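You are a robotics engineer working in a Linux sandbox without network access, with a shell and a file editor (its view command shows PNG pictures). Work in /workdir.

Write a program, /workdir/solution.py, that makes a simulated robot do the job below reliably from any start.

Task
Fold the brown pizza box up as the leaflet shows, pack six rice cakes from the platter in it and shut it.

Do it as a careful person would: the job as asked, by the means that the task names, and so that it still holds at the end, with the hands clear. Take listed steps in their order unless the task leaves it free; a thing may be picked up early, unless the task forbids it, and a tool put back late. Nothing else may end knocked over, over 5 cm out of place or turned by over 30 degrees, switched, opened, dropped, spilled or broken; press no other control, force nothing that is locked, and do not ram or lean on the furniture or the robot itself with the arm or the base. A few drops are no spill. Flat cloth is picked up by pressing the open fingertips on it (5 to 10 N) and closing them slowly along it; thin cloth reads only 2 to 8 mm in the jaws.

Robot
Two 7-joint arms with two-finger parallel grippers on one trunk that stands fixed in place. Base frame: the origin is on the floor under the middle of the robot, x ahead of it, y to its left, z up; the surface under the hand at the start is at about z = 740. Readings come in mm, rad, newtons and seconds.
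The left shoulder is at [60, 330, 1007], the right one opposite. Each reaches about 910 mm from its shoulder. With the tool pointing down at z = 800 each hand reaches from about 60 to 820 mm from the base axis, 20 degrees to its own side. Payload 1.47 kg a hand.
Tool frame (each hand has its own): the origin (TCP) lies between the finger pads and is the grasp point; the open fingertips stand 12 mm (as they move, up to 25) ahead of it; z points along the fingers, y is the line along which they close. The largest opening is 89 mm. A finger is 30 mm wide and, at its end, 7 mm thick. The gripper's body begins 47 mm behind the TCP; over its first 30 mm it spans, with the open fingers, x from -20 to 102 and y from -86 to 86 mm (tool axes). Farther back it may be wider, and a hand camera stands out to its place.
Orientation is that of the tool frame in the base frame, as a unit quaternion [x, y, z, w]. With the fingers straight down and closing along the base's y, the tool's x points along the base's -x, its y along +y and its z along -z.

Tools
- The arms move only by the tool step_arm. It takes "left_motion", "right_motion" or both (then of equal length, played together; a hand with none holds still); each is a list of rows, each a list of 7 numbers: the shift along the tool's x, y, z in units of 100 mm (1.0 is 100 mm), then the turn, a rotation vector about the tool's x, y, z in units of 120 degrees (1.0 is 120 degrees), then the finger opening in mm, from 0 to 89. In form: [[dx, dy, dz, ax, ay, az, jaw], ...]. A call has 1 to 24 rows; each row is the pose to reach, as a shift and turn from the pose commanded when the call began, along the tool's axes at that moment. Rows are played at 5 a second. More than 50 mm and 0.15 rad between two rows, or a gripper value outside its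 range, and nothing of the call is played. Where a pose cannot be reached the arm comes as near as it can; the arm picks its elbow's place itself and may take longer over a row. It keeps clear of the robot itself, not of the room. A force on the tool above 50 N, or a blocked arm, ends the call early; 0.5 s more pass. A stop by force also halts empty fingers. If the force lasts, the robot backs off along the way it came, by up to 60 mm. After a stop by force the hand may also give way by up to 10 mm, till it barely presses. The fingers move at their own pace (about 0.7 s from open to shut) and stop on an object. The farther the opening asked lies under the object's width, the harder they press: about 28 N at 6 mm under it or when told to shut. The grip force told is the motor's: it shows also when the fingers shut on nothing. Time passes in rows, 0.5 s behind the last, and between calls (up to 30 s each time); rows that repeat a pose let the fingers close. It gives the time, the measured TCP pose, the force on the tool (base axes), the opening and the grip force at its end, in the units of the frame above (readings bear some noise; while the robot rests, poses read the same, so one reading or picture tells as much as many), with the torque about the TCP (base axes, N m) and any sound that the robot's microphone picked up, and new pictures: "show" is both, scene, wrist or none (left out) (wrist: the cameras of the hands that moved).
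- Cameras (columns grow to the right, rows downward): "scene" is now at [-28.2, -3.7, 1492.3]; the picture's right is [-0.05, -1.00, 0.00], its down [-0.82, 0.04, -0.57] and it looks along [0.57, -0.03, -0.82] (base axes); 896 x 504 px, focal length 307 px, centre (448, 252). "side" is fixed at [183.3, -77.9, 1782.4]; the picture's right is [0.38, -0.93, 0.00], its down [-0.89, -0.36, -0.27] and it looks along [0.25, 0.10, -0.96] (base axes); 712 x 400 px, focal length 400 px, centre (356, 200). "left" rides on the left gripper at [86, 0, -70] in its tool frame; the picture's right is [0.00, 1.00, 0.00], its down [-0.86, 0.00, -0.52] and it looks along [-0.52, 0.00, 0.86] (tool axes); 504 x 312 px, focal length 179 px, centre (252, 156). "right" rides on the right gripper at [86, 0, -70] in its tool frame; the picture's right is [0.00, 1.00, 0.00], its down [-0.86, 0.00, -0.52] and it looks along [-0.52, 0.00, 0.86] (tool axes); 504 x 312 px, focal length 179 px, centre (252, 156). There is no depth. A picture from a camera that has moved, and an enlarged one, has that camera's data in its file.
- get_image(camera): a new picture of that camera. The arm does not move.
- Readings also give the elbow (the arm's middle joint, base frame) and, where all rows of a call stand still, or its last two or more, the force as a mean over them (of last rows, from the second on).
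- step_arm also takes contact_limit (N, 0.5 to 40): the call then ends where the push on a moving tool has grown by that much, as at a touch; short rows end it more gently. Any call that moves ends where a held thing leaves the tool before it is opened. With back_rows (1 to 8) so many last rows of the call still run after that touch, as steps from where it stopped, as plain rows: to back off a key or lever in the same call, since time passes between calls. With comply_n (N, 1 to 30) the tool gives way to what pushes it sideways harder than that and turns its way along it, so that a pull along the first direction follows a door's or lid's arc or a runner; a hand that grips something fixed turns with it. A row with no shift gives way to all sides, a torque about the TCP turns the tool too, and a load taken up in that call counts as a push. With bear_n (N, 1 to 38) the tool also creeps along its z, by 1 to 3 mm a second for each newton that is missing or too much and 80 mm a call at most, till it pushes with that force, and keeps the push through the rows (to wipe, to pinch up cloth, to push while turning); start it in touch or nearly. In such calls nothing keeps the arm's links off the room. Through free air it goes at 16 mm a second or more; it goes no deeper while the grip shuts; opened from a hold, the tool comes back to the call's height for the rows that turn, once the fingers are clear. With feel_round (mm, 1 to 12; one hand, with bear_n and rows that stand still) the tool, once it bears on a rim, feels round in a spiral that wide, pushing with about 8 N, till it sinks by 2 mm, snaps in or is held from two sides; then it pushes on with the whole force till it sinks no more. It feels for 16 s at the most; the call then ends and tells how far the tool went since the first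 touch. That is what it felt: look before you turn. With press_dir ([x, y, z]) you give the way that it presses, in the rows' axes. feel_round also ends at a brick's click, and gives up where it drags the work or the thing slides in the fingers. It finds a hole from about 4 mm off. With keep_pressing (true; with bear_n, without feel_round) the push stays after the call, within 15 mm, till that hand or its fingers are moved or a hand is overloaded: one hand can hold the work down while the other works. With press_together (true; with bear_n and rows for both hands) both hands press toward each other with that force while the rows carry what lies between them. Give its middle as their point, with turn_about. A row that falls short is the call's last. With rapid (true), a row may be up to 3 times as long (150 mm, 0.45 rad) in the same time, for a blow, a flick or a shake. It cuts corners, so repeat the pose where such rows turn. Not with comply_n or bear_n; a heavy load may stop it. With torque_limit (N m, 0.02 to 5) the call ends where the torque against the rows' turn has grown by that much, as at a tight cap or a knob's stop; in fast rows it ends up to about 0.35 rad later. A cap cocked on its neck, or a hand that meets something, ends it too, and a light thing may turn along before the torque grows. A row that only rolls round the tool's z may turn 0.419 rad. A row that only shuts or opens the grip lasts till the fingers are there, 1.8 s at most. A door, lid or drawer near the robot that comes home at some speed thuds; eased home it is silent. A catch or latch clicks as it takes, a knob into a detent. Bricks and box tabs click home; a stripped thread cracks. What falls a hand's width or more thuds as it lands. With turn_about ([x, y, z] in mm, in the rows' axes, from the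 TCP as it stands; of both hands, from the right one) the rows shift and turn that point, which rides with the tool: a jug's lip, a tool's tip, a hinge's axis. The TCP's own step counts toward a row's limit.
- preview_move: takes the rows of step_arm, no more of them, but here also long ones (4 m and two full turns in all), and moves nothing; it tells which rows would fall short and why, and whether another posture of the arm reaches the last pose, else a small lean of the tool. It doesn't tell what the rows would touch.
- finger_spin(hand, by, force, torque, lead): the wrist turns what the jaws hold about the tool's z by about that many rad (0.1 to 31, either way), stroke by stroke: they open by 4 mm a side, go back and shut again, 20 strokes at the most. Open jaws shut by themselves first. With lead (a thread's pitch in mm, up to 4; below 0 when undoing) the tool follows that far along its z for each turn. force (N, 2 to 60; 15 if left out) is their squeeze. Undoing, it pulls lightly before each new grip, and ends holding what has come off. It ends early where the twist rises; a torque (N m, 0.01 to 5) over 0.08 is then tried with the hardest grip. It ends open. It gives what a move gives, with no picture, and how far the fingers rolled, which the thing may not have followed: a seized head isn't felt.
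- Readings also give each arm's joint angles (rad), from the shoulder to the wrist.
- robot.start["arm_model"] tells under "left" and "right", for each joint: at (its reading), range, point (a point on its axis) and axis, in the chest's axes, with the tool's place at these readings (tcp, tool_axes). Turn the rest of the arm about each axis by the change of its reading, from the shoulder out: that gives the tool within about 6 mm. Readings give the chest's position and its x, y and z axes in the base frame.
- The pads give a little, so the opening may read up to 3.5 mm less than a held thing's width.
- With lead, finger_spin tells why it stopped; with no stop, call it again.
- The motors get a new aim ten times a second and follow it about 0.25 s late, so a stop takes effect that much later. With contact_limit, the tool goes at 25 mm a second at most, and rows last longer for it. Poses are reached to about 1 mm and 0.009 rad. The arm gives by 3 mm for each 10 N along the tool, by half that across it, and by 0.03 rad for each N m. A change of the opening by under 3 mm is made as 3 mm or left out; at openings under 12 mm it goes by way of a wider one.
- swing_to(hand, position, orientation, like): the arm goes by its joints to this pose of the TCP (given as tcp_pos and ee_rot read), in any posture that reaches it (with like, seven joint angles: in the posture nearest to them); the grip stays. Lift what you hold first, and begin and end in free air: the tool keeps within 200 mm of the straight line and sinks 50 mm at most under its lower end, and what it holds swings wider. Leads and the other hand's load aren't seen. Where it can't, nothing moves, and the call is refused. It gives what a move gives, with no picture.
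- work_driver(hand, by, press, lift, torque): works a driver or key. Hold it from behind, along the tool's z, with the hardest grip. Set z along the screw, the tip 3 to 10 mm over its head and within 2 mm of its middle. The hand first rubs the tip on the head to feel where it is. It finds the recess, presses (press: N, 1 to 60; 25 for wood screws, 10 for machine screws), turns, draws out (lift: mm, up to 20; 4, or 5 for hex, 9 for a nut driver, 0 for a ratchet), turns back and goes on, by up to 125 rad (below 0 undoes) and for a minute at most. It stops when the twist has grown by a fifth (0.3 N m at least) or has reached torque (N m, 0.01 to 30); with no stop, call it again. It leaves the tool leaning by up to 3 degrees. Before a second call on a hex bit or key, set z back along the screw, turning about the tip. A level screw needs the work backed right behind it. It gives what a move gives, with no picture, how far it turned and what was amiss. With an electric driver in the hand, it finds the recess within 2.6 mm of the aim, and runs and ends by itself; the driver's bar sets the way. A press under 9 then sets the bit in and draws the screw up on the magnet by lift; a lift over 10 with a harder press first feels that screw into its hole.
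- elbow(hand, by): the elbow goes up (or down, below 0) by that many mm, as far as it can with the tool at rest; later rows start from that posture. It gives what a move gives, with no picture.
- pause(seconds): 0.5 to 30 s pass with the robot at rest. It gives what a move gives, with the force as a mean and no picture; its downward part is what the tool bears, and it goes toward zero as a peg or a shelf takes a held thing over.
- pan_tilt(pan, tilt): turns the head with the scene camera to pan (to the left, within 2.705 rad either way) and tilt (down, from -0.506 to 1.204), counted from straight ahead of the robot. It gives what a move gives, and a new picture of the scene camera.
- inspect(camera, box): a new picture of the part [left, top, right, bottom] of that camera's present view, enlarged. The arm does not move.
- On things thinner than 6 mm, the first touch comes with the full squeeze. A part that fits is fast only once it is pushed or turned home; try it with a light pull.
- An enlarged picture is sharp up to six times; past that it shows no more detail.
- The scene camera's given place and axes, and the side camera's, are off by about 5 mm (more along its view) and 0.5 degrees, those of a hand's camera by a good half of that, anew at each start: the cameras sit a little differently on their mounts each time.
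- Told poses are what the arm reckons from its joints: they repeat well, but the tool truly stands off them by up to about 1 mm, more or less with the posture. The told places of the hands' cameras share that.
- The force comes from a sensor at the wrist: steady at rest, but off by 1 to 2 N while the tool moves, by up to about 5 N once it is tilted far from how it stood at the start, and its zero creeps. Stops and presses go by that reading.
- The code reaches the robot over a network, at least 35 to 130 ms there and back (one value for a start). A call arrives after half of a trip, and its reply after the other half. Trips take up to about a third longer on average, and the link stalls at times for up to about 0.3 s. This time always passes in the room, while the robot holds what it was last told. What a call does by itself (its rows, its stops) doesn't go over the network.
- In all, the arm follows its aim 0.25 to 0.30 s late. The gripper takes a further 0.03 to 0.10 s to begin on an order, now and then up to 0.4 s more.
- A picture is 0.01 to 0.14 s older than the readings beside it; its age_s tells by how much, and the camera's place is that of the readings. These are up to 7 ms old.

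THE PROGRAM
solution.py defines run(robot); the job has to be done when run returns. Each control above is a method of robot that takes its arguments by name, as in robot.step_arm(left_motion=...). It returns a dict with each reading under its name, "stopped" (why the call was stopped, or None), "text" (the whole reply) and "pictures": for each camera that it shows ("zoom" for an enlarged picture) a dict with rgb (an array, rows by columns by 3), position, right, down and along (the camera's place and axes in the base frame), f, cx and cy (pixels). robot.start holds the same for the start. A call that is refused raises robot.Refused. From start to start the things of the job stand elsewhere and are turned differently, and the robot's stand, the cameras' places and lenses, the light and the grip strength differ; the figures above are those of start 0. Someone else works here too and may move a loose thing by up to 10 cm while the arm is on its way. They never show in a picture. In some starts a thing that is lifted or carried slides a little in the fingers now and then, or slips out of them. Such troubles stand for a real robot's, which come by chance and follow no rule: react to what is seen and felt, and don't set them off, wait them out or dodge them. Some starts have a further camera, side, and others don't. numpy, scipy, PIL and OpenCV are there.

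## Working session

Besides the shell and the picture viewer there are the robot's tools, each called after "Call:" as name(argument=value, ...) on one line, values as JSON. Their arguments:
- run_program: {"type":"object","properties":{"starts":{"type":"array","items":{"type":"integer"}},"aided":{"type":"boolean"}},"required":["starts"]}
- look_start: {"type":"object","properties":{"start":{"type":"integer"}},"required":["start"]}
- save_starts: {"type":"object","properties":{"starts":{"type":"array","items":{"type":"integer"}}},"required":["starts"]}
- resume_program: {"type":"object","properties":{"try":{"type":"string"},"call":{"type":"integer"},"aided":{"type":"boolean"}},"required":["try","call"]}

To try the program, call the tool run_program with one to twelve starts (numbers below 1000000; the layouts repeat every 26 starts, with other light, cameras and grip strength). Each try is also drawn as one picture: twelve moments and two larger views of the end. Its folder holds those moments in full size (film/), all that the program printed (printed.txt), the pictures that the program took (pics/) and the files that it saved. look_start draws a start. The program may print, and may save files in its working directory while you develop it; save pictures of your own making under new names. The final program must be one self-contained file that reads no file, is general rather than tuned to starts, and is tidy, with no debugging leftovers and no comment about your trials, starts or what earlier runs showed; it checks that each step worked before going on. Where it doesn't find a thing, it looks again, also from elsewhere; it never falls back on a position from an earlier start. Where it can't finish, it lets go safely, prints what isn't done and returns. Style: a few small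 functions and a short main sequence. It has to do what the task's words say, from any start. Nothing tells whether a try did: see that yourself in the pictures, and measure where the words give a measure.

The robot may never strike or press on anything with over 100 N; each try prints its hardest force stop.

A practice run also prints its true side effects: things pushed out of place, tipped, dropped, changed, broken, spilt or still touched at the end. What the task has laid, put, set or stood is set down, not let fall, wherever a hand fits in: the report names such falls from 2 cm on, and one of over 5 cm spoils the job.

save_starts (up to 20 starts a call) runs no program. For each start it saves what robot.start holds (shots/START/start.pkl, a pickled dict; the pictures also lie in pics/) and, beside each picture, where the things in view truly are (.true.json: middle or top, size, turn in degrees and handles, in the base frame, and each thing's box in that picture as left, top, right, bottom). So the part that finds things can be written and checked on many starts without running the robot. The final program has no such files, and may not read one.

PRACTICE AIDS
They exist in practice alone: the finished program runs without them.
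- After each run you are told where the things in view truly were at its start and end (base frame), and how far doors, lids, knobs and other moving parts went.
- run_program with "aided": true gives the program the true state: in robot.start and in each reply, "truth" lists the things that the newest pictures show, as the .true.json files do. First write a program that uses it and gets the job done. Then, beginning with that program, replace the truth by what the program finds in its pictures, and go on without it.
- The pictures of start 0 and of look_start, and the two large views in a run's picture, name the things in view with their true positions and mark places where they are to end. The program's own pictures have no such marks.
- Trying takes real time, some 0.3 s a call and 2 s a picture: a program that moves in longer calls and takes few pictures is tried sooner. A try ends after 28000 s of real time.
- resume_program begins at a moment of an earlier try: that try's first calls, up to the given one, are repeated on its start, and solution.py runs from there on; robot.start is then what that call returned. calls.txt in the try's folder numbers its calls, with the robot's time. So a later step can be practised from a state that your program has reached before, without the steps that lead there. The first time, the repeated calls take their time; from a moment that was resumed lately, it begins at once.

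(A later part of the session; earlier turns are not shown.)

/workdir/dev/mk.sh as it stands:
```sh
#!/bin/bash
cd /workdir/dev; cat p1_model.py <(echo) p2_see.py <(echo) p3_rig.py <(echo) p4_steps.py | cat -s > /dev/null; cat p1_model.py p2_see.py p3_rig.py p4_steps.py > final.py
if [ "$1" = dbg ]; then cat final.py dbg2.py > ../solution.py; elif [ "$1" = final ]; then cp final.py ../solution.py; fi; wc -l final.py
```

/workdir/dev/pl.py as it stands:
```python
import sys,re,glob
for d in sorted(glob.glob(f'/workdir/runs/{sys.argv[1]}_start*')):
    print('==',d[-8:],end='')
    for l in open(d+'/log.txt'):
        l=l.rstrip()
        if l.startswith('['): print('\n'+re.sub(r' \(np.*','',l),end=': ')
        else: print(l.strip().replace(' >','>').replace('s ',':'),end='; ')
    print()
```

Call:
run_program(starts=[478,150,243,156,237,440], aided=true)

```text
start 478: the program ran to its end; ended at 315 s after 158 calls; force stops 0; side effects: none; picture: runs/049_start478/film.png
truly, at the start (base frame, mm): brown pizza box middle [600.0, 116.0, 741.0], turned 0.0 degrees; rice cake middle [600.0, -168.0, 758.0], turned -94.0 degrees; brown pizza box inside top [600.0, 118.0, 743.0], turned 0.0 degrees; rice cake middle [525.0, -168.0, 758.0], turned -87.0 degrees; rice cake middle [675.0, -242.0, 758.0], turned -89.0 degrees; rice cake middle [525.0, -242.0, 758.0], turned -87.0 degrees; rice cake middle [600.0, -242.0, 758.0], turned -94.0 degrees; rice cake middle [675.0, -168.0, 758.0], turned -89.0 degrees; brown pizza box left side middle [488.0, 116.0, 741.0], turned to 0.0 degrees (shut 90.0, open 0.0); brown pizza box left back ear middle [489.0, 233.0, 741.0], turned to 0.0 degrees (shut 90.0, open 0.0); brown pizza box left front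 ear middle [488.0, -1.0, 741.0], turned to -0.0 degrees (shut 90.0, open 0.0); brown pizza box back wall middle [600.0, 233.0, 741.0], turned to -0.0 degrees (shut 90.0, open 0.0); brown pizza box front wall middle [600.0, 0.0, 741.0], turned to -0.0 degrees (shut 90.0, open 0.0); brown pizza box wall top middle [600.0, -29.0, 741.0], turned to -0.0 degrees (shut 90.0, open 0.0); brown pizza box left lid wing middle [498.0, 348.0, 741.0], turned to 0.0 degrees (shut 90.0, open 0.0); brown pizza box inner wall middle [600.0, -57.0, 741.0], turned to 0.0 degrees (shut 90.0, open 0.0)
truly, at the end (base frame, mm): brown pizza box middle [600.0, 116.0, 741.0], turned 0.0 degrees; rice cake middle [525.0, -241.0, 758.0], turned -87.0 degrees; brown pizza box inside top [600.0, 118.0, 743.0], turned 0.0 degrees; rice cake middle [525.0, -167.0, 758.0], turned -87.0 degrees; rice cake middle [601.0, -241.0, 758.0], turned -94.0 degrees; rice cake middle [599.0, -168.0, 758.0], turned -94.0 degrees; rice cake middle [675.0, -168.0, 758.0], turned -89.0 degrees; rice cake middle [675.0, -242.0, 758.0], turned -89.0 degrees; platter middle [600.0, -205.0, 746.0], turned -90.0 degrees; brown pizza box inner wall middle [600.0, -57.0, 741.0], turned to 0.0 degrees (shut 90.0, open 0.0); brown pizza box wall top middle [600.0, -29.0, 741.0], turned to -0.0 degrees (shut 90.0, open 0.0); brown pizza box front wall middle [600.0, 0.0, 741.0], turned to -0.0 degrees (shut 90.0, open 0.0); brown pizza box left front ear middle [488.0, -1.0, 741.0], turned to -0.0 degrees (shut 90.0, open 0.0); brown pizza box right front ear middle [712.0, -1.0, 741.0], turned to -0.0 degrees (shut 90.0, open 0.0); brown pizza box left side middle [488.0, 116.0, 741.0], turned to 0.0 degrees (shut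 90.0, open 0.0); brown pizza box left back ear middle [489.0, 233.0, 741.0], turned to 0.0 degrees (shut 90.0, open 0.0)
truly, parts that move: brown pizza box left side turns from 90 (shut) to 0 (open) degrees: 0 at the start, 0 to 0 on the way, 0 at the end; brown pizza box left back ear turns from 90 (shut) to 0 (open) degrees: 0 at the start, 0 to 0 on the way, 0 at the end; brown pizza box left front ear turns from 90 (shut) to 0 (open) degrees: -0 at the start, -0 to -0 on the way, -0 at the end; brown pizza box back wall turns from 90 (shut) to 0 (open) degrees: -0 at the start, -0 to -0 on the way, -0 at the end; brown pizza box front wall turns from 90 (shut) to 0 (open) degrees: -0 at the start, -0 to -0 on the way, -0 at the end; brown pizza box wall top turns from 90 (shut) to 0 (open) degrees: -0 at the start, -0 to -0 on the way, -0 at the end; brown pizza box left lid wing turns from 90 (shut) to 0 (open) degrees: 0 at the start, 0 to 0 on the way, 0 at the end; brown pizza box inner wall turns from 90 (shut) to 0 (open) degrees: 0 at the start, 0 to 0 on the way, 0 at the end

start 150: the program ran to its end; ended at 291 s after 158 calls; force stops 0; side effects: none; picture: runs/049_start150/film.png
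truly, at the start (base frame, mm): brown pizza box middle [550.0, 66.0, 741.0], turned 0.0 degrees; rice cake middle [625.0, -292.0, 758.0], turned -89.0 degrees; brown pizza box inside top [550.0, 68.0, 743.0], turned 0.0 degrees; rice cake middle [625.0, -218.0, 758.0], turned -89.0 degrees; rice cake middle [550.0, -292.0, 758.0], turned -94.0 degrees; rice cake middle [475.0, -292.0, 758.0], turned -87.0 degrees; rice cake middle [550.0, -218.0, 758.0], turned -94.0 degrees; rice cake middle [475.0, -218.0, 758.0], turned -87.0 degrees; brown pizza box left side middle [438.0, 66.0, 741.0], turned to 0.0 degrees (shut 90.0, open 0.0); brown pizza box left back ear middle [439.0, 183.0, 741.0], turned to 0.0 degrees (shut 90.0, open 0.0); brown pizza box left front ear middle [438.0, -51.0, 741.0], turned to -0.0 degrees (shut 90.0, open 0.0); brown pizza box back wall middle [550.0, 183.0, 741.0], turned to -0.0 degrees (shut 90.0, open 0.0); brown pizza box front wall middle [550.0, -50.0, 741.0], turned to -0.0 degrees (shut 90.0, open 0.0); platter middle [550.0, -255.0, 746.0], turned -90.0 degrees; brown pizza box wall top middle [550.0, -79.0, 741.0], turned to -0.0 degrees (shut 90.0, open 0.0); brown pizza box left lid wing middle [448.0, 298.0, 741.0], turned to 0.0 degrees (shut 90.0, open 0.0)
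truly, at the end (base frame, mm): brown pizza box middle [550.0, 66.0, 741.0], turned 0.0 degrees; rice cake middle [476.0, -292.0, 758.0], turned -87.0 degrees; brown pizza box inside top [550.0, 68.0, 743.0], turned 0.0 degrees; rice cake middle [475.0, -218.0, 758.0], turned -87.0 degrees; rice cake middle [550.0, -292.0, 758.0], turned -94.0 degrees; rice cake middle [550.0, -218.0, 758.0], turned -94.0 degrees; rice cake middle [625.0, -218.0, 758.0], turned -89.0 degrees; rice cake middle [625.0, -292.0, 758.0], turned -89.0 degrees; platter middle [550.0, -255.0, 746.0], turned -90.0 degrees; brown pizza box inner wall middle [550.0, -107.0, 741.0], turned to 0.0 degrees (shut 90.0, open 0.0); brown pizza box wall top middle [550.0, -79.0, 741.0], turned to -0.0 degrees (shut 90.0, open 0.0); brown pizza box front wall middle [550.0, -50.0, 741.0], turned to -0.0 degrees (shut 90.0, open 0.0); brown pizza box left front ear middle [438.0, -51.0, 741.0], turned to -0.0 degrees (shut 90.0, open 0.0); brown pizza box right front ear middle [662.0, -51.0, 741.0], turned to -0.0 degrees (shut 90.0, open 0.0); brown pizza box left side middle [438.0, 66.0, 741.0], turned to 0.0 degrees (shut 90.0, open 0.0); brown pizza box right side middle [662.0, 66.0, 741.0], turned to 0.0 degrees (shut 90.0, open 0.0)
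truly, parts that move: brown pizza box left side turns from 90 (shut) to 0 (open) degrees: 0 at the start, 0 to 0 on the way, 0 at the end; brown pizza box left back ear turns from 90 (shut) to 0 (open) degrees: 0 at the start, 0 to 0 on the way, 0 at the end; brown pizza box left front ear turns from 90 (shut) to 0 (open) degrees: -0 at the start, -0 to -0 on the way, -0 at the end; brown pizza box back wall turns from 90 (shut) to 0 (open) degrees: -0 at the start, -0 to -0 on the way, -0 at the end; brown pizza box front wall turns from 90 (shut) to 0 (open) degrees: -0 at the start, -0 to -0 on the way, -0 at the end; brown pizza box wall top turns from 90 (shut) to 0 (open) degrees: -0 at the start, -0 to -0 on the way, -0 at the end; brown pizza box left lid wing turns from 90 (shut) to 0 (open) degrees: 0 at the start, 0 to 0 on the way, 0 at the end; brown pizza box inner wall turns from 90 (shut) to 0 (open) degrees: 0 at the start, 0 to 0 on the way, 0 at the end

start 243: the program ran to its end; ended at 296 s after 158 calls; force stops 0; side effects: none; picture: runs/049_start243/film.png
truly, at the start (base frame, mm): brown pizza box middle [500.0, 116.0, 741.0], turned 0.0 degrees; rice cake middle [500.0, -242.0, 758.0], turned -94.0 degrees; brown pizza box inside top [500.0, 118.0, 743.0], turned 0.0 degrees; rice cake middle [575.0, -168.0, 758.0], turned -89.0 degrees; rice cake middle [500.0, -168.0, 758.0], turned -94.0 degrees; rice cake middle [575.0, -242.0, 758.0], turned -89.0 degrees; rice cake middle [425.0, -168.0, 758.0], turned -87.0 degrees; rice cake middle [425.0, -242.0, 758.0], turned -87.0 degrees; brown pizza box left side middle [388.0, 116.0, 741.0], turned to 0.0 degrees (shut 90.0, open 0.0); brown pizza box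 front wall middle [500.0, 0.0, 741.0], turned to -0.0 degrees (shut 90.0, open 0.0); brown pizza box back wall middle [500.0, 233.0, 741.0], turned to -0.0 degrees (shut 90.0, open 0.0); brown pizza box left front ear middle [388.0, -1.0, 741.0], turned to -0.0 degrees (shut 90.0, open 0.0); brown pizza box left back ear middle [389.0, 233.0, 741.0], turned to 0.0 degrees (shut 90.0, open 0.0); brown pizza box wall top middle [500.0, -29.0, 741.0], turned to -0.0 degrees (shut 90.0, open 0.0); brown pizza box right side middle [612.0, 116.0, 741.0], turned to 0.0 degrees (shut 90.0, open 0.0); brown pizza box inner wall middle [500.0, -57.0, 741.0], turned to 0.0 degrees (shut 90.0, open 0.0)
truly, at the end (base frame, mm): brown pizza box middle [500.0, 116.0, 741.0], turned 0.0 degrees; rice cake middle [425.0, -242.0, 758.0], turned -87.0 degrees; brown pizza box inside top [500.0, 118.0, 743.0], turned 0.0 degrees; rice cake middle [426.0, -167.0, 758.0], turned -87.0 degrees; rice cake middle [501.0, -242.0, 758.0], turned -94.0 degrees; rice cake middle [500.0, -168.0, 758.0], turned -94.0 degrees; rice cake middle [575.0, -168.0, 758.0], turned -89.0 degrees; rice cake middle [575.0, -242.0, 758.0], turned -89.0 degrees; platter middle [500.0, -205.0, 746.0], turned -90.0 degrees; brown pizza box inner wall middle [500.0, -57.0, 741.0], turned to 0.0 degrees (shut 90.0, open 0.0); brown pizza box wall top middle [500.0, -29.0, 741.0], turned to -0.0 degrees (shut 90.0, open 0.0); brown pizza box front wall middle [500.0, 0.0, 741.0], turned to -0.0 degrees (shut 90.0, open 0.0); brown pizza box left front ear middle [388.0, -1.0, 741.0], turned to -0.0 degrees (shut 90.0, open 0.0); brown pizza box right front ear middle [612.0, -1.0, 741.0], turned to -0.0 degrees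 (shut 90.0, open 0.0); brown pizza box left side middle [388.0, 116.0, 741.0], turned to 0.0 degrees (shut 90.0, open 0.0); brown pizza box back wall middle [500.0, 233.0, 741.0], turned to -0.0 degrees (shut 90.0, open 0.0)
truly, parts that move: brown pizza box left side turns from 90 (shut) to 0 (open) degrees: 0 at the start, 0 to 0 on the way, 0 at the end; brown pizza box front wall turns from 90 (shut) to 0 (open) degrees: -0 at the start, -0 to -0 on the way, -0 at the end; brown pizza box back wall turns from 90 (shut) to 0 (open) degrees: -0 at the start, -0 to -0 on the way, -0 at the end; brown pizza box left front ear turns from 90 (shut) to 0 (open) degrees: -0 at the start, -0 to -0 on the way, -0 at the end; brown pizza box left back ear turns from 90 (shut) to 0 (open) degrees: 0 at the start, 0 to 0 on the way, 0 at the end; brown pizza box wall top turns from 90 (shut) to 0 (open) degrees: -0 at the start, -0 to -0 on the way, -0 at the end; brown pizza box right side turns from 90 (shut) to 0 (open) degrees: 0 at the start, 0 to 0 on the way, 0 at the end; brown pizza box inner wall turns from 90 (shut) to 0 (open) degrees: 0 at the start, 0 to 0 on the way, 0 at the end

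start 156: the program ran to its end; ended at 295 s after 158 calls; force stops 0; side effects: none; picture: runs/049_start156/film.png
truly, at the start (base frame, mm): brown pizza box middle [463.0, 117.0, 741.0], turned 0.0 degrees; rice cake middle [500.0, -242.0, 758.0], turned -94.0 degrees; brown pizza box inside top [463.0, 118.0, 743.0], turned 0.0 degrees; rice cake middle [500.0, -168.0, 758.0], turned -94.0 degrees; rice cake middle [575.0, -168.0, 758.0], turned -89.0 degrees; rice cake middle [425.0, -242.0, 758.0], turned -87.0 degrees; rice cake middle [575.0, -242.0, 758.0], turned -89.0 degrees; rice cake middle [425.0, -168.0, 758.0], turned -87.0 degrees; brown pizza box right side middle [575.0, 117.0, 741.0], turned to 0.0 degrees (shut 90.0, open 0.0); brown pizza box front wall middle [463.0, 0.0, 741.0], turned to -0.0 degrees (shut 90.0, open 0.0); brown pizza box back wall middle [463.0, 233.0, 741.0], turned to -0.0 degrees (shut 90.0, open 0.0); brown pizza box left side middle [352.0, 117.0, 741.0], turned to 0.0 degrees (shut 90.0, open 0.0); brown pizza box wall top middle [463.0, -29.0, 741.0], turned to -0.0 degrees (shut 90.0, open 0.0); brown pizza box right front ear middle [575.0, -1.0, 741.0], turned to -0.0 degrees (shut 90.0, open 0.0); platter middle [500.0, -205.0, 746.0], turned -90.0 degrees; brown pizza box right back ear middle [575.0, 233.0, 741.0], turned to 0.0 degrees (shut 90.0, open 0.0)
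truly, at the end (base frame, mm): brown pizza box middle [463.0, 117.0, 741.0], turned 0.0 degrees; rice cake middle [425.0, -242.0, 758.0], turned -87.0 degrees; brown pizza box inside top [463.0, 118.0, 743.0], turned 0.0 degrees; rice cake middle [425.0, -168.0, 758.0], turned -87.0 degrees; rice cake middle [524.0, -224.0, 758.0], turned -93.0 degrees; rice cake middle [500.0, -169.0, 758.0], turned -94.0 degrees; rice cake middle [575.0, -242.0, 758.0], turned -89.0 degrees; rice cake middle [575.0, -168.0, 758.0], turned -89.0 degrees; platter middle [500.0, -205.0, 746.0], turned -90.0 degrees; brown pizza box inner wall middle [463.0, -56.0, 741.0], turned to 0.0 degrees (shut 90.0, open 0.0); brown pizza box wall top middle [463.0, -29.0, 741.0], turned to -0.0 degrees (shut 90.0, open 0.0); brown pizza box front wall middle [463.0, 0.0, 741.0], turned to -0.0 degrees (shut 90.0, open 0.0); brown pizza box right front ear middle [575.0, -1.0, 741.0], turned to -0.0 degrees (shut 90.0, open 0.0); brown pizza box left front ear middle [352.0, -1.0, 741.0], turned to -0.0 degrees (shut 90.0, open 0.0); brown pizza box right side middle [575.0, 117.0, 741.0], turned to 0.0 degrees (shut 90.0, open 0.0); brown pizza box back wall middle [463.0, 233.0, 741.0], turned to -0.0 degrees (shut 90.0, open 0.0)
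truly, parts that move: brown pizza box right side turns from 90 (shut) to 0 (open) degrees: 0 at the start, 0 to 0 on the way, 0 at the end; brown pizza box front wall turns from 90 (shut) to 0 (open) degrees: -0 at the start, -0 to -0 on the way, -0 at the end; brown pizza box back wall turns from 90 (shut) to 0 (open) degrees: -0 at the start, -0 to -0 on the way, -0 at the end; brown pizza box left side turns from 90 (shut) to 0 (open) degrees: 0 at the start, 0 to 0 on the way, 0 at the end; brown pizza box wall top turns from 90 (shut) to 0 (open) degrees: -0 at the start, -0 to -0 on the way, -0 at the end; brown pizza box right front ear turns from 90 (shut) to 0 (open) degrees: -0 at the start, -0 to -0 on the way, -0 at the end; brown pizza box right back ear turns from 90 (shut) to 0 (open) degrees: 0 at the start, 0 to 0 on the way, 0 at the end; brown pizza box inner wall turns from 90 (shut) to 0 (open) degrees: 0 at the start, 0 to 0 on the way, 0 at the end

start 237: the program ran to its end; ended at 300 s after 158 calls; force stops 0; side effects: none; picture: runs/049_start237/film.png
truly, at the start (base frame, mm): brown pizza box middle [600.0, 116.0, 741.0], turned 0.0 degrees; rice cake middle [675.0, -168.0, 758.0], turned -89.0 degrees; brown pizza box inside top [600.0, 118.0, 743.0], turned 0.0 degrees; rice cake middle [525.0, -242.0, 758.0], turned -87.0 degrees; rice cake middle [525.0, -168.0, 758.0], turned -87.0 degrees; rice cake middle [600.0, -242.0, 758.0], turned -94.0 degrees; rice cake middle [600.0, -168.0, 758.0], turned -94.0 degrees; rice cake middle [675.0, -242.0, 758.0], turned -89.0 degrees; brown pizza box left side middle [488.0, 116.0, 741.0], turned to 0.0 degrees (shut 90.0, open 0.0); brown pizza box left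 back ear middle [489.0, 233.0, 741.0], turned to 0.0 degrees (shut 90.0, open 0.0); brown pizza box left front ear middle [488.0, -1.0, 741.0], turned to -0.0 degrees (shut 90.0, open 0.0); brown pizza box back wall middle [600.0, 233.0, 741.0], turned to -0.0 degrees (shut 90.0, open 0.0); brown pizza box front wall middle [600.0, 0.0, 741.0], turned to -0.0 degrees (shut 90.0, open 0.0); brown pizza box wall top middle [600.0, -29.0, 741.0], turned to -0.0 degrees (shut 90.0, open 0.0); brown pizza box inner wall middle [600.0, -57.0, 741.0], turned to 0.0 degrees (shut 90.0, open 0.0); brown pizza box left lid wing middle [498.0, 348.0, 741.0], turned to 0.0 degrees (shut 90.0, open 0.0)
truly, at the end (base frame, mm): brown pizza box middle [600.0, 116.0, 741.0], turned 0.0 degrees; rice cake middle [525.0, -243.0, 758.0], turned -87.0 degrees; brown pizza box inside top [600.0, 118.0, 743.0], turned 0.0 degrees; rice cake middle [526.0, -168.0, 758.0], turned -87.0 degrees; rice cake middle [601.0, -243.0, 758.0], turned -94.0 degrees; rice cake middle [601.0, -167.0, 758.0], turned -94.0 degrees; rice cake middle [675.0, -168.0, 758.0], turned -89.0 degrees; rice cake middle [675.0, -242.0, 758.0], turned -89.0 degrees; platter middle [600.0, -205.0, 746.0], turned -90.0 degrees; brown pizza box inner wall middle [600.0, -57.0, 741.0], turned to 0.0 degrees (shut 90.0, open 0.0); brown pizza box wall top middle [600.0, -29.0, 741.0], turned to -0.0 degrees (shut 90.0, open 0.0); brown pizza box front wall middle [600.0, 0.0, 741.0], turned to -0.0 degrees (shut 90.0, open 0.0); brown pizza box right front ear middle [712.0, -1.0, 741.0], turned to -0.0 degrees (shut 90.0, open 0.0); brown pizza box left front ear middle [488.0, -1.0, 741.0], turned to -0.0 degrees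 (shut 90.0, open 0.0); brown pizza box left side middle [488.0, 116.0, 741.0], turned to 0.0 degrees (shut 90.0, open 0.0); brown pizza box left back ear middle [489.0, 233.0, 741.0], turned to 0.0 degrees (shut 90.0, open 0.0)
truly, parts that move: brown pizza box left side turns from 90 (shut) to 0 (open) degrees: 0 at the start, 0 to 0 on the way, 0 at the end; brown pizza box left back ear turns from 90 (shut) to 0 (open) degrees: 0 at the start, 0 to 0 on the way, 0 at the end; brown pizza box left front ear turns from 90 (shut) to 0 (open) degrees: -0 at the start, -0 to -0 on the way, -0 at the end; brown pizza box back wall turns from 90 (shut) to 0 (open) degrees: -0 at the start, -0 to -0 on the way, -0 at the end; brown pizza box front wall turns from 90 (shut) to 0 (open) degrees: -0 at the start, -0 to -0 on the way, -0 at the end; brown pizza box wall top turns from 90 (shut) to 0 (open) degrees: -0 at the start, -0 to -0 on the way, -0 at the end; brown pizza box inner wall turns from 90 (shut) to 0 (open) degrees: 0 at the start, 0 to 0 on the way, 0 at the end; brown pizza box left lid wing turns from 90 (shut) to 0 (open) degrees: 0 at the start, 0 to 0 on the way, 0 at the end

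start 440: the program ran to its end; ended at 303 s after 158 calls; force stops 0; side effects: none; picture: runs/049_start440/film.png
truly, at the start (base frame, mm): brown pizza box middle [500.0, 66.0, 741.0], turned 0.0 degrees; rice cake middle [425.0, -292.0, 758.0], turned -87.0 degrees; brown pizza box inside top [500.0, 68.0, 743.0], turned 0.0 degrees; rice cake middle [500.0, -218.0, 758.0], turned -94.0 degrees; rice cake middle [575.0, -292.0, 758.0], turned -89.0 degrees; rice cake middle [425.0, -218.0, 758.0], turned -87.0 degrees; rice cake middle [500.0, -292.0, 758.0], turned -94.0 degrees; rice cake middle [575.0, -218.0, 758.0], turned -89.0 degrees; brown pizza box left side middle [388.0, 66.0, 741.0], turned to 0.0 degrees (shut 90.0, open 0.0); brown pizza box left back ear middle [389.0, 183.0, 741.0], turned to 0.0 degrees (shut 90.0, open 0.0); brown pizza box left front ear middle [388.0, -51.0, 741.0], turned to -0.0 degrees (shut 90.0, open 0.0); brown pizza box back wall middle [500.0, 183.0, 741.0], turned to -0.0 degrees (shut 90.0, open 0.0); brown pizza box front wall middle [500.0, -50.0, 741.0], turned to -0.0 degrees (shut 90.0, open 0.0); platter middle [500.0, -255.0, 746.0], turned -90.0 degrees; brown pizza box wall top middle [500.0, -79.0, 741.0], turned to -0.0 degrees (shut 90.0, open 0.0); brown pizza box inner wall middle [500.0, -107.0, 741.0], turned to 0.0 degrees (shut 90.0, open 0.0)
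truly, at the end (base frame, mm): brown pizza box middle [500.0, 66.0, 741.0], turned 0.0 degrees; rice cake middle [426.0, -292.0, 758.0], turned -87.0 degrees; brown pizza box inside top [500.0, 68.0, 743.0], turned 0.0 degrees; rice cake middle [425.0, -218.0, 758.0], turned -87.0 degrees; rice cake middle [501.0, -292.0, 758.0], turned -94.0 degrees; rice cake middle [500.0, -218.0, 758.0], turned -94.0 degrees; rice cake middle [575.0, -218.0, 758.0], turned -89.0 degrees; rice cake middle [575.0, -292.0, 758.0], turned -89.0 degrees; platter middle [500.0, -255.0, 746.0], turned -90.0 degrees; brown pizza box inner wall middle [500.0, -107.0, 741.0], turned to 0.0 degrees (shut 90.0, open 0.0); brown pizza box wall top middle [500.0, -79.0, 741.0], turned to -0.0 degrees (shut 90.0, open 0.0); brown pizza box front wall middle [500.0, -50.0, 741.0], turned to -0.0 degrees (shut 90.0, open 0.0); brown pizza box left front ear middle [388.0, -51.0, 741.0], turned to -0.0 degrees (shut 90.0, open 0.0); brown pizza box right front ear middle [612.0, -51.0, 741.0], turned to -0.0 degrees (shut 90.0, open 0.0); brown pizza box left side middle [388.0, 66.0, 741.0], turned to 0.0 degrees (shut 90.0, open 0.0); brown pizza box right side middle [612.0, 66.0, 741.0], turned to 0.0 degrees (shut 90.0, open 0.0)
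truly, parts that move: brown pizza box left side turns from 90 (shut) to 0 (open) degrees: 0 at the start, 0 to 0 on the way, 0 at the end; brown pizza box left back ear turns from 90 (shut) to 0 (open) degrees: 0 at the start, 0 to 0 on the way, 0 at the end; brown pizza box left front ear turns from 90 (shut) to 0 (open) degrees: -0 at the start, -0 to -0 on the way, -0 at the end; brown pizza box back wall turns from 90 (shut) to 0 (open) degrees: -0 at the start, -0 to -0 on the way, -0 at the end; brown pizza box front wall turns from 90 (shut) to 0 (open) degrees: -0 at the start, -0 to -0 on the way, -0 at the end; brown pizza box wall top turns from 90 (shut) to 0 (open) degrees: -0 at the start, -0 to -0 on the way, -0 at the end; brown pizza box inner wall turns from 90 (shut) to 0 (open) degrees: 0 at the start, 0 to 0 on the way, 0 at the end; brown pizza box right front ear turns from 90 (shut) to 0 (open) degrees: -0 at the start, -0 to -0 on the way, -0 at the end
```

```bash
cd /workdir; python dev/pl.py 049 | sed 's/ ok / /g' | cut -c1-400
```

```text
== start150
[0]: 40 42.1/7.0; 40 42.1/6.3 carried 42.1/6.5; 40 42.1/8.1; 40 42.1/8.3; 40 42.1/7.6; 40 42.1/8.1; 40 42.1/7.3; 40 42.1/6.3; 40 42.1/6.1; 
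[0]: 40 42.3/5.4; 40 42.1/6.8 carried 42.1/6.7; 40 42.1/5.8; 40 42.1/7.1; 40 42.1/6.2; 40 42.1/7.3; 40 42.1/7.9; 40 42.1/8.1; 40 42.1/8.4; 
[0]: 40 42.1/6.6; 40 42.3/5.9 carried 42.1/6.2; 40 42.1/5.9; 40 42.3/5.9; 40 42.1/7.0; 40 42.1/5.8; 40 42.1/6.4; 40 42.1/6.5; 40 42.1/7.1; 
[90]: 36 38.0/6.8; 36 38.0/7.3 carried 38.0/6.9; 36 38.0/6.5; 36 38.0/6.0; 36 38.0/7.2; 36 38.0/7.1; 36 38.0/7.7; 36 38.0/8.2; 36 38.0/6.8; 
== start156
[0]: 40 41.6/6.9; 40 41.6/7.5 carried 41.6/7.3; 40 41.6/7.2; 40 41.6/7.4; 40 41.9/6.8; 40 41.6/7.3; 40 41.6/7.5; 40 41.6/7.6; 40 41.6/7.1; 
[0]: 40 41.6/7.4; 40 41.6/7.9 carried 41.6/8.0; 40 41.6/7.8; 40 41.6/7.8; 40 41.6/7.1; 40 41.6/7.3; 40 41.6/7.0; 40 41.9/5.2; 40 41.6/7.2; 
[0]: 40 41.6/8.0; 40 41.6/7.1 carried 41.6/7.5; 40 41.6/7.9; 40 41.6/7.4; 40 41.6/7.9; 40 41.6/7.8; 40 41.6/7.5; 40 41.6/7.0; 40 41.6/7.5; 
[90]: 36 38.0/7.9; 36 38.0/6.8 carried 38.0/6.6; 36 38.0/6.6; 36 38.0/7.2; 36 38.0/6.5; 36 38.0/6.9; 36 38.0/7.2; 36 38.0/6.8; 36 38.0/6.7; 
== start237
[0]: 40 42.4/6.2; 40 42.0/7.8 carried 42.0/7.6; 40 42.0/7.5; 40 42.0/7.3; 40 42.0/8.6; 40 42.0/7.6; 40 42.0/7.5; 40 42.0/7.5; 40 42.0/7.1; 
[0]: 40 42.0/7.3; 40 42.0/6.6 carried 42.0/6.9; 40 42.0/7.6; 40 42.0/8.3; 40 42.0/8.3; 40 42.0/7.6; 40 42.0/7.8; 40 42.0/7.3; 40 42.0/7.4; 
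[0]: 40 42.0/7.5; 40 42.0/6.7 carried 42.0/7.1; 40 42.0/7.0; 40 42.0/7.9; 40 42.0/8.6; 40 42.0/8.7; 40 42.0/7.8; 40 42.0/7.2; 40 42.0/8.1; 
[90]: 36 38.0/9.2; 36 38.0/8.7 carried 38.0/8.5; 36 38.0/8.7; 36 38.0/7.8; 36 38.0/8.5; 36 38.0/9.7; 36 38.0/8.4; 36 38.0/8.7; 36 38.0/9.0; 
== start243
[0]: 40 42.0/5.4; 40 42.0/5.3 carried 42.0/4.6; 40 42.0/5.1; 40 42.0/6.4; 40 42.0/6.3; 40 42.0/6.6; 40 42.0/6.2; 40 42.0/6.0; 40 41.6/7.0; 
[0]: 40 41.6/7.2; 40 41.6/6.2 carried 41.6/7.0; 40 41.6/7.0; 40 41.6/6.9; 40 41.6/6.8; 40 41.6/6.6; 40 41.6/6.9; 40 41.6/7.2; 40 41.6/6.7; 
[0]: 40 41.6/6.8; 40 41.6/6.9 carried 41.6/6.9; 40 41.6/7.1; 40 42.0/6.4; 40 42.0/5.5; 40 41.6/7.1; 40 41.6/7.2; 40 41.6/7.3; 40 41.6/7.0; 
[90]: 36 38.0/7.8; 36 38.0/6.8 carried 38.0/6.2; 36 38.0/6.7; 36 38.0/5.9; 36 38.0/6.8; 36 38.0/6.9; 36 38.0/6.8; 36 38.0/5.6; 36 38.0/6.7; 
== start440
[0]: 40 42.2/7.5; 40 42.2/7.3 carried 42.2/7.8; 40 42.2/7.7; 40 42.2/7.6; 40 42.2/6.8; 40 42.2/7.8; 40 42.2/6.7; 40 42.2/6.5; 40 42.2/7.0; 
[0]: 40 42.2/7.0; 40 42.2/7.6 carried 42.2/6.8; 40 42.2/6.7; 40 42.2/7.7; 40 42.2/6.9; 40 42.2/8.1; 40 42.2/7.4; 40 42.2/6.4; 40 42.2/7.1; 
[0]: 40 42.2/7.0; 40 42.2/6.9 carried 42.2/6.6; 40 42.2/6.9; 40 42.2/7.4; 40 42.2/7.1; 40 42.2/7.4; 40 42.2/7.5; 40 42.2/6.4; 40 42.2/7.0; 
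[90]: 36 38.0/8.8; 36 38.0/8.8 carried 38.0/8.6; 36 38.0/8.9; 36 38.0/8.9; 36 38.0/8.4; 36 38.0/8.3; 36 38.0/9.2; 36 38.0/8.8; 36 38.0/9.1; 
== start478
[0]: 40 41.6/6.7; 40 41.6/6.4 carried 41.6/6.3; 40 41.6/6.9; 40 41.6/7.5; 40 41.6/6.7; 40 41.6/7.6; 40 41.6/6.7; 40 41.6/6.4; 40 41.6/6.8; 
[0]: 40 41.6/6.2; 40 41.6/6.8 carried 41.6/6.3; 40 41.6/7.4; 40 41.6/7.3; 40 41.6/7.0; 40 41.6/7.3; 40 41.6/7.5; 40 41.6/7.0; 40 41.6/7.6; 
[0]: 40 41.6/6.9; 40 41.6/7.1 carried 41.6/7.6; 40 41.6/7.0; 40 41.6/7.4; 40 41.6/7.3; 40 41.6/7.2; 40 41.6/7.4; 40 41.6/7.3; 40 41.6/7.0; 
[90]: 36 37.7/7.0; 36 38.0/7.1 carried 38.0/6.3; 36 37.7/7.5; 36 37.7/6.8; 36 38.0/7.0; 36 37.7/7.3; 36 38.0/6.6; 36 37.7/7.6; 36 37.7/7.0; 
```

```bash
cd /workdir; ls runs/049_start156 runs/049_start156/film; cat runs/049_start156/printed.txt | head; grep -n -i "moved\|slip\|left the" runs/049_start156/calls.txt | head; sed -n 110,128p runs/049_start156/calls.txt | cut -c1-200; cd dev; ./mk.sh final; cmp final.py ../solution.py && echo same
```

```text
runs/049_start156:
calls.txt
film
film.png
log.txt
pics
printed.txt
solution.py

runs/049_start156/film:
00_0s.png
01_16s.png
02_45s.png
03_61s.png
04_79s.png
05_102s.png
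06_127s.png
07_152s.png
08_180s.png
09_212s.png
10_264s.png
11_295s.png
110 203.3 s step_arm
111 205.8 s pause
112 206.8 s step_arm
113 208.2 s step_arm
114 210.8 s pause
115 212.3 s step_arm
116 214.9 s pause
117 216.5 s step_arm
118 225.1 s pause
119 226.6 s step_arm
120 227.4 s step_arm
121 228.4 s step_arm
122 229.8 s step_arm
123 232.4 s pause
124 234.5 s step_arm
125 237.1 s pause
126 238.0 s step_arm
127 239.4 s step_arm
128 242.0 s pause
1190 final.py
same
```

View /workdir/runs/049_start156/film.png

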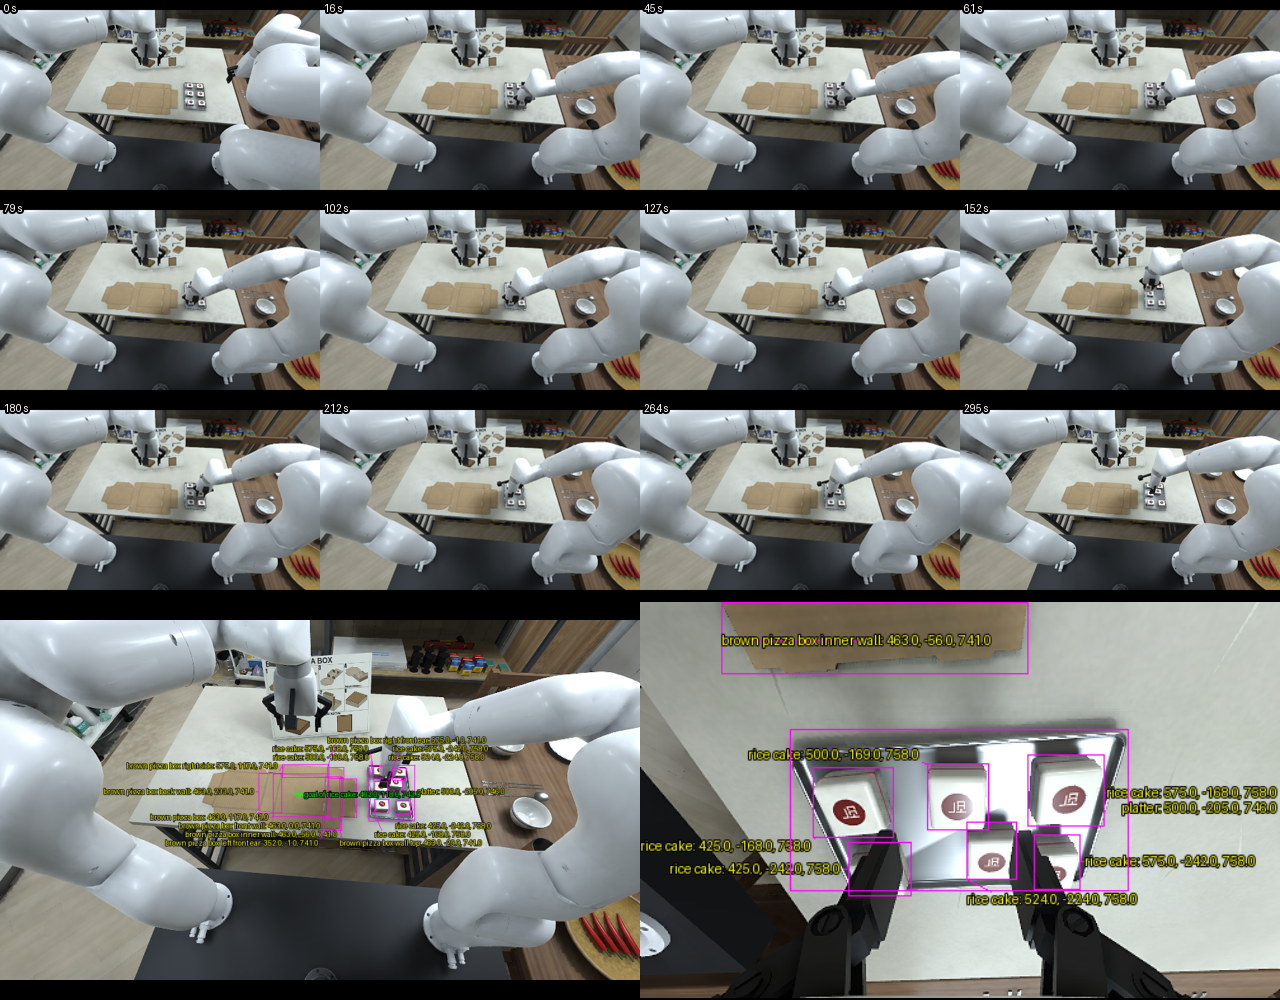

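Call:
run_program(starts=[480,481,482,483,484,485,486,487,488,489,490,491])

```text
start 480: the program ran to its end; ended at 716 s after 417 calls; force stops 0; side effects: none; picture: runs/050_start480/film.png
truly, at the start (base frame, mm): brown pizza box middle [650.0, 116.0, 741.0], turned 0.0 degrees; rice cake middle [575.0, -168.0, 758.0], turned -87.0 degrees; brown pizza box inside top [650.0, 118.0, 743.0], turned 0.0 degrees; rice cake middle [575.0, -242.0, 758.0], turned -87.0 degrees; rice cake middle [650.0, -242.0, 758.0], turned -94.0 degrees; rice cake middle [725.0, -168.0, 758.0], turned -89.0 degrees; rice cake middle [725.0, -242.0, 758.0], turned -89.0 degrees; rice cake middle [650.0, -168.0, 758.0], turned -94.0 degrees; platter middle [650.0, -205.0, 746.0], turned -90.0 degrees; brown pizza box left side middle [538.0, 116.0, 741.0], turned to 0.0 degrees (shut 90.0, open 0.0); brown pizza box left front ear middle [538.0, -1.0, 741.0], turned to -0.0 degrees (shut 90.0, open 0.0); brown pizza box inner wall middle [650.0, -57.0, 741.0], turned to 0.0 degrees (shut 90.0, open 0.0); brown pizza box left back ear middle [539.0, 233.0, 741.0], turned to 0.0 degrees (shut 90.0, open 0.0); steel cup middle [430.0, -620.0, 779.0], turned 0.0 degrees; brown pizza box wall top middle [650.0, -29.0, 741.0], turned to -0.0 degrees (shut 90.0, open 0.0); rice bowl middle [570.0, -650.0, 768.0], turned 0.0 degrees
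truly, at the end (base frame, mm): brown pizza box middle [551.0, -3.0, 741.0], turned 0.0 degrees; rice cake middle [501.0, 35.0, 757.0], turned -90.0 degrees; brown pizza box inside top [551.0, -2.0, 743.0], turned 0.0 degrees; rice cake middle [503.0, -35.0, 757.0], turned -90.0 degrees; rice cake middle [551.0, -35.0, 757.0], turned -90.0 degrees; rice cake middle [551.0, 36.0, 757.0], turned -90.0 degrees; rice cake middle [600.0, 36.0, 757.0], turned -180.0 degrees; rice cake middle [601.0, -34.0, 757.0], turned -90.0 degrees; brown pizza box wall top middle [551.0, -92.0, 792.0], turned to 83.8 degrees (shut 90.0, open 0.0); brown pizza box lid flap middle [551.0, -84.0, 771.0], turned to 85.9 degrees (shut 90.0, open 0.0); brown pizza box front wall middle [551.0, -95.0, 767.0], turned to 89.5 degrees (shut 90.0, open 0.0); brown pizza box inner wall middle [551.0, -89.0, 768.0], turned to 96.6 degrees (shut 90.0, open 0.0); brown pizza box right front ear middle [609.0, -92.0, 767.0], turned to 89.6 degrees (shut 90.0, open 0.0); brown pizza box left front ear middle [493.0, -92.0, 767.0], turned to 89.6 degrees (shut 90.0, open 0.0); brown pizza box lid middle [551.0, 4.0, 792.0], turned to 92.4 degrees (shut 90.0, open 0.0); brown pizza box right lid wing middle [633.0, 0.0, 772.0], turned to 91.7 degrees (shut 90.0, open 0.0)
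truly, parts that move: brown pizza box left side turns from 90 (shut) to 0 (open) degrees: 0 at the start, 0 to 145.6 on the way, 88.8 at the end; brown pizza box left front ear turns from 90 (shut) to 0 (open) degrees: -0 at the start, -26.2 to 171.8 on the way, 89.6 at the end; brown pizza box inner wall turns from 90 (shut) to 0 (open) degrees: 0 at the start, 0 to 110.1 on the way, 96.6 at the end; brown pizza box left back ear turns from 90 (shut) to 0 (open) degrees: 0 at the start, -26.2 to 170.9 on the way, 88.9 at the end; brown pizza box wall top turns from 90 (shut) to 0 (open) degrees: -0 at the start, -0 to 98.4 on the way, 83.8 at the end; brown pizza box lid turns from 90 (shut) to 0 (open) degrees: 0 at the start, -1.8 to 92.4 on the way, 92.4 at the end; brown pizza box left lid wing turns from 90 (shut) to 0 (open) degrees: 0 at the start, 0 to 172 on the way, 94.6 at the end; brown pizza box back wall turns from 90 (shut) to 0 (open) degrees: -0 at the start, -0 to 90.5 on the way, 87.5 at the end

start 481: the program ran to its end; ended at 705 s after 404 calls; force stops 0; side effects: none; picture: runs/050_start481/film.png
truly, at the start (base frame, mm): brown pizza box middle [600.0, 116.0, 741.0], turned 0.0 degrees; rice cake middle [600.0, -168.0, 758.0], turned -94.0 degrees; brown pizza box inside top [600.0, 118.0, 743.0], turned 0.0 degrees; rice cake middle [675.0, -242.0, 758.0], turned -89.0 degrees; rice cake middle [600.0, -242.0, 758.0], turned -94.0 degrees; rice cake middle [525.0, -168.0, 758.0], turned -87.0 degrees; rice cake middle [675.0, -168.0, 758.0], turned -89.0 degrees; rice cake middle [525.0, -242.0, 758.0], turned -87.0 degrees; brown pizza box left side middle [488.0, 116.0, 741.0], turned to 0.0 degrees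 (shut 90.0, open 0.0); platter middle [600.0, -205.0, 746.0], turned -90.0 degrees; brown pizza box left front ear middle [488.0, -1.0, 741.0], turned to -0.0 degrees (shut 90.0, open 0.0); brown pizza box left back ear middle [489.0, 233.0, 741.0], turned to 0.0 degrees (shut 90.0, open 0.0); brown pizza box front wall middle [600.0, 0.0, 741.0], turned to -0.0 degrees (shut 90.0, open 0.0); brown pizza box back wall middle [600.0, 233.0, 741.0], turned to -0.0 degrees (shut 90.0, open 0.0); brown pizza box wall top middle [600.0, -29.0, 741.0], turned to -0.0 degrees (shut 90.0, open 0.0); brown pizza box inner wall middle [600.0, -57.0, 741.0], turned to 0.0 degrees (shut 90.0, open 0.0)
truly, at the end (base frame, mm): brown pizza box middle [501.0, -5.0, 741.0], turned 0.0 degrees; rice cake middle [452.0, 34.0, 757.0], turned -90.0 degrees; rice cake middle [452.0, -36.0, 757.0], turned -90.0 degrees; rice cake middle [501.0, 34.0, 757.0], turned -90.0 degrees; rice cake middle [502.0, -36.0, 757.0], turned -90.0 degrees; rice cake middle [549.0, 34.0, 757.0], turned -90.0 degrees; rice cake middle [551.0, -35.0, 757.0], turned -90.0 degrees; brown pizza box wall top middle [501.0, -93.0, 792.0], turned to 85.2 degrees (shut 90.0, open 0.0); brown pizza box lid flap middle [501.0, -85.0, 771.0], turned to 85.9 degrees (shut 90.0, open 0.0); brown pizza box front wall middle [501.0, -96.0, 767.0], turned to 89.5 degrees (shut 90.0, open 0.0); brown pizza box inner wall middle [501.0, -90.0, 767.0], turned to 95.3 degrees (shut 90.0, open 0.0); brown pizza box right front ear middle [559.0, -93.0, 767.0], turned to 89.6 degrees (shut 90.0, open 0.0); brown pizza box lid middle [501.0, 2.0, 792.0], turned to 92.4 degrees (shut 90.0, open 0.0); brown pizza box right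 lid wing middle [582.0, -1.0, 772.0], turned to 93.5 degrees (shut 90.0, open 0.0); brown pizza box right side middle [588.0, -5.0, 767.0], turned to 89.2 degrees (shut 90.0, open 0.0); platter middle [600.0, -205.0, 746.0], turned -90.0 degrees
truly, parts that move: brown pizza box left side turns from 90 (shut) to 0 (open) degrees: 0 at the start, 0 to 146.7 on the way, 88.9 at the end; brown pizza box left front ear turns from 90 (shut) to 0 (open) degrees: -0 at the start, -27.9 to 170.3 on the way, 89.6 at the end; brown pizza box left back ear turns from 90 (shut) to 0 (open) degrees: 0 at the start, -27.9 to 169.9 on the way, 91.4 at the end; brown pizza box front wall turns from 90 (shut) to 0 (open) degrees: -0 at the start, -0 to 90.7 on the way, 89.5 at the end; brown pizza box back wall turns from 90 (shut) to 0 (open) degrees: -0 at the start, -0.1 to 90.5 on the way, 87.5 at the end; brown pizza box wall top turns from 90 (shut) to 0 (open) degrees: -0 at the start, -0 to 98 on the way, 85.2 at the end; brown pizza box inner wall turns from 90 (shut) to 0 (open) degrees: 0 at the start, 0 to 109 on the way, 95.3 at the end; brown pizza box lid turns from 90 (shut) to 0 (open) degrees: 0 at the start, -1.8 to 92.4 on the way, 92.4 at the end

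start 482: the program ran to its end; ended at 692 s after 403 calls; force stops 0; side effects: none; picture: runs/050_start482/film.png
truly, at the start (base frame, mm): brown pizza box middle [600.0, 116.0, 741.0], turned 0.0 degrees; rice cake middle [600.0, -242.0, 758.0], turned -94.0 degrees; brown pizza box inside top [600.0, 118.0, 743.0], turned 0.0 degrees; rice cake middle [675.0, -242.0, 758.0], turned -89.0 degrees; rice cake middle [675.0, -168.0, 758.0], turned -89.0 degrees; rice cake middle [525.0, -242.0, 758.0], turned -87.0 degrees; rice cake middle [525.0, -168.0, 758.0], turned -87.0 degrees; rice cake middle [600.0, -168.0, 758.0], turned -94.0 degrees; platter middle [600.0, -205.0, 746.0], turned -90.0 degrees; brown pizza box left side middle [488.0, 116.0, 741.0], turned to 0.0 degrees (shut 90.0, open 0.0); brown pizza box left front ear middle [488.0, -1.0, 741.0], turned to -0.0 degrees (shut 90.0, open 0.0); brown pizza box inner wall middle [600.0, -57.0, 741.0], turned to 0.0 degrees (shut 90.0, open 0.0); brown pizza box left back ear middle [489.0, 233.0, 741.0], turned to 0.0 degrees (shut 90.0, open 0.0); brown pizza box wall top middle [600.0, -29.0, 741.0], turned to -0.0 degrees (shut 90.0, open 0.0); rice bowl middle [520.0, -650.0, 768.0], turned 0.0 degrees; steel cup middle [380.0, -620.0, 779.0], turned 0.0 degrees
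truly, at the end (base frame, mm): brown pizza box middle [502.0, -8.0, 741.0], turned 1.0 degrees; rice cake middle [453.0, 29.0, 757.0], turned -89.0 degrees; brown pizza box inside top [502.0, -6.0, 743.0], turned 1.0 degrees; rice cake middle [454.0, -41.0, 757.0], turned -88.0 degrees; rice cake middle [502.0, 29.0, 757.0], turned -89.0 degrees; rice cake middle [501.0, -40.0, 757.0], turned -88.0 degrees; rice cake middle [550.0, 30.0, 757.0], turned -88.0 degrees; rice cake middle [552.0, -40.0, 757.0], turned -89.0 degrees; brown pizza box wall top middle [503.0, -97.0, 792.0], turned to 86.3 degrees (shut 90.0, open 0.0); brown pizza box lid flap middle [503.0, -90.0, 771.0], turned to 88.7 degrees (shut 90.0, open 0.0); brown pizza box front wall middle [503.0, -100.0, 767.0], turned to 89.5 degrees (shut 90.0, open 0.0); brown pizza box inner wall middle [503.0, -93.0, 767.0], turned to 94.1 degrees (shut 90.0, open 0.0); brown pizza box right front ear middle [561.0, -96.0, 767.0], turned to 89.6 degrees (shut 90.0, open 0.0); brown pizza box left front ear middle [446.0, -97.0, 767.0], turned to 89.6 degrees (shut 90.0, open 0.0); brown pizza box lid middle [502.0, -3.0, 791.0], turned to 90.1 degrees (shut 90.0, open 0.0); brown pizza box right lid wing middle [582.0, -5.0, 772.0], turned to 94.5 degrees (shut 90.0, open 0.0)
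truly, parts that move: brown pizza box left side turns from 90 (shut) to 0 (open) degrees: 0 at the start, 0 to 144.8 on the way, 88.9 at the end; brown pizza box left front ear turns from 90 (shut) to 0 (open) degrees: -0 at the start, -24 to 171.3 on the way, 89.6 at the end; brown pizza box inner wall turns from 90 (shut) to 0 (open) degrees: 0 at the start, 0 to 109.8 on the way, 94.1 at the end; brown pizza box left back ear turns from 90 (shut) to 0 (open) degrees: 0 at the start, -23.9 to 170.3 on the way, 88.8 at the end; brown pizza box wall top turns from 90 (shut) to 0 (open) degrees: -0 at the start, -0 to 98 on the way, 86.3 at the end; brown pizza box lid turns from 90 (shut) to 0 (open) degrees: 0 at the start, -1.7 to 90.1 on the way, 90.1 at the end; brown pizza box back wall turns from 90 (shut) to 0 (open) degrees: -0 at the start, -0.1 to 90.5 on the way, 89.9 at the end; brown pizza box right lid wing turns from 90 (shut) to 0 (open) degrees: 0 at the start, 0 to 171.1 on the way, 94.5 at the end

start 483: the program ran to its end; ended at 659 s after 402 calls; force stops 0; side effects: none; picture: runs/050_start483/film.png
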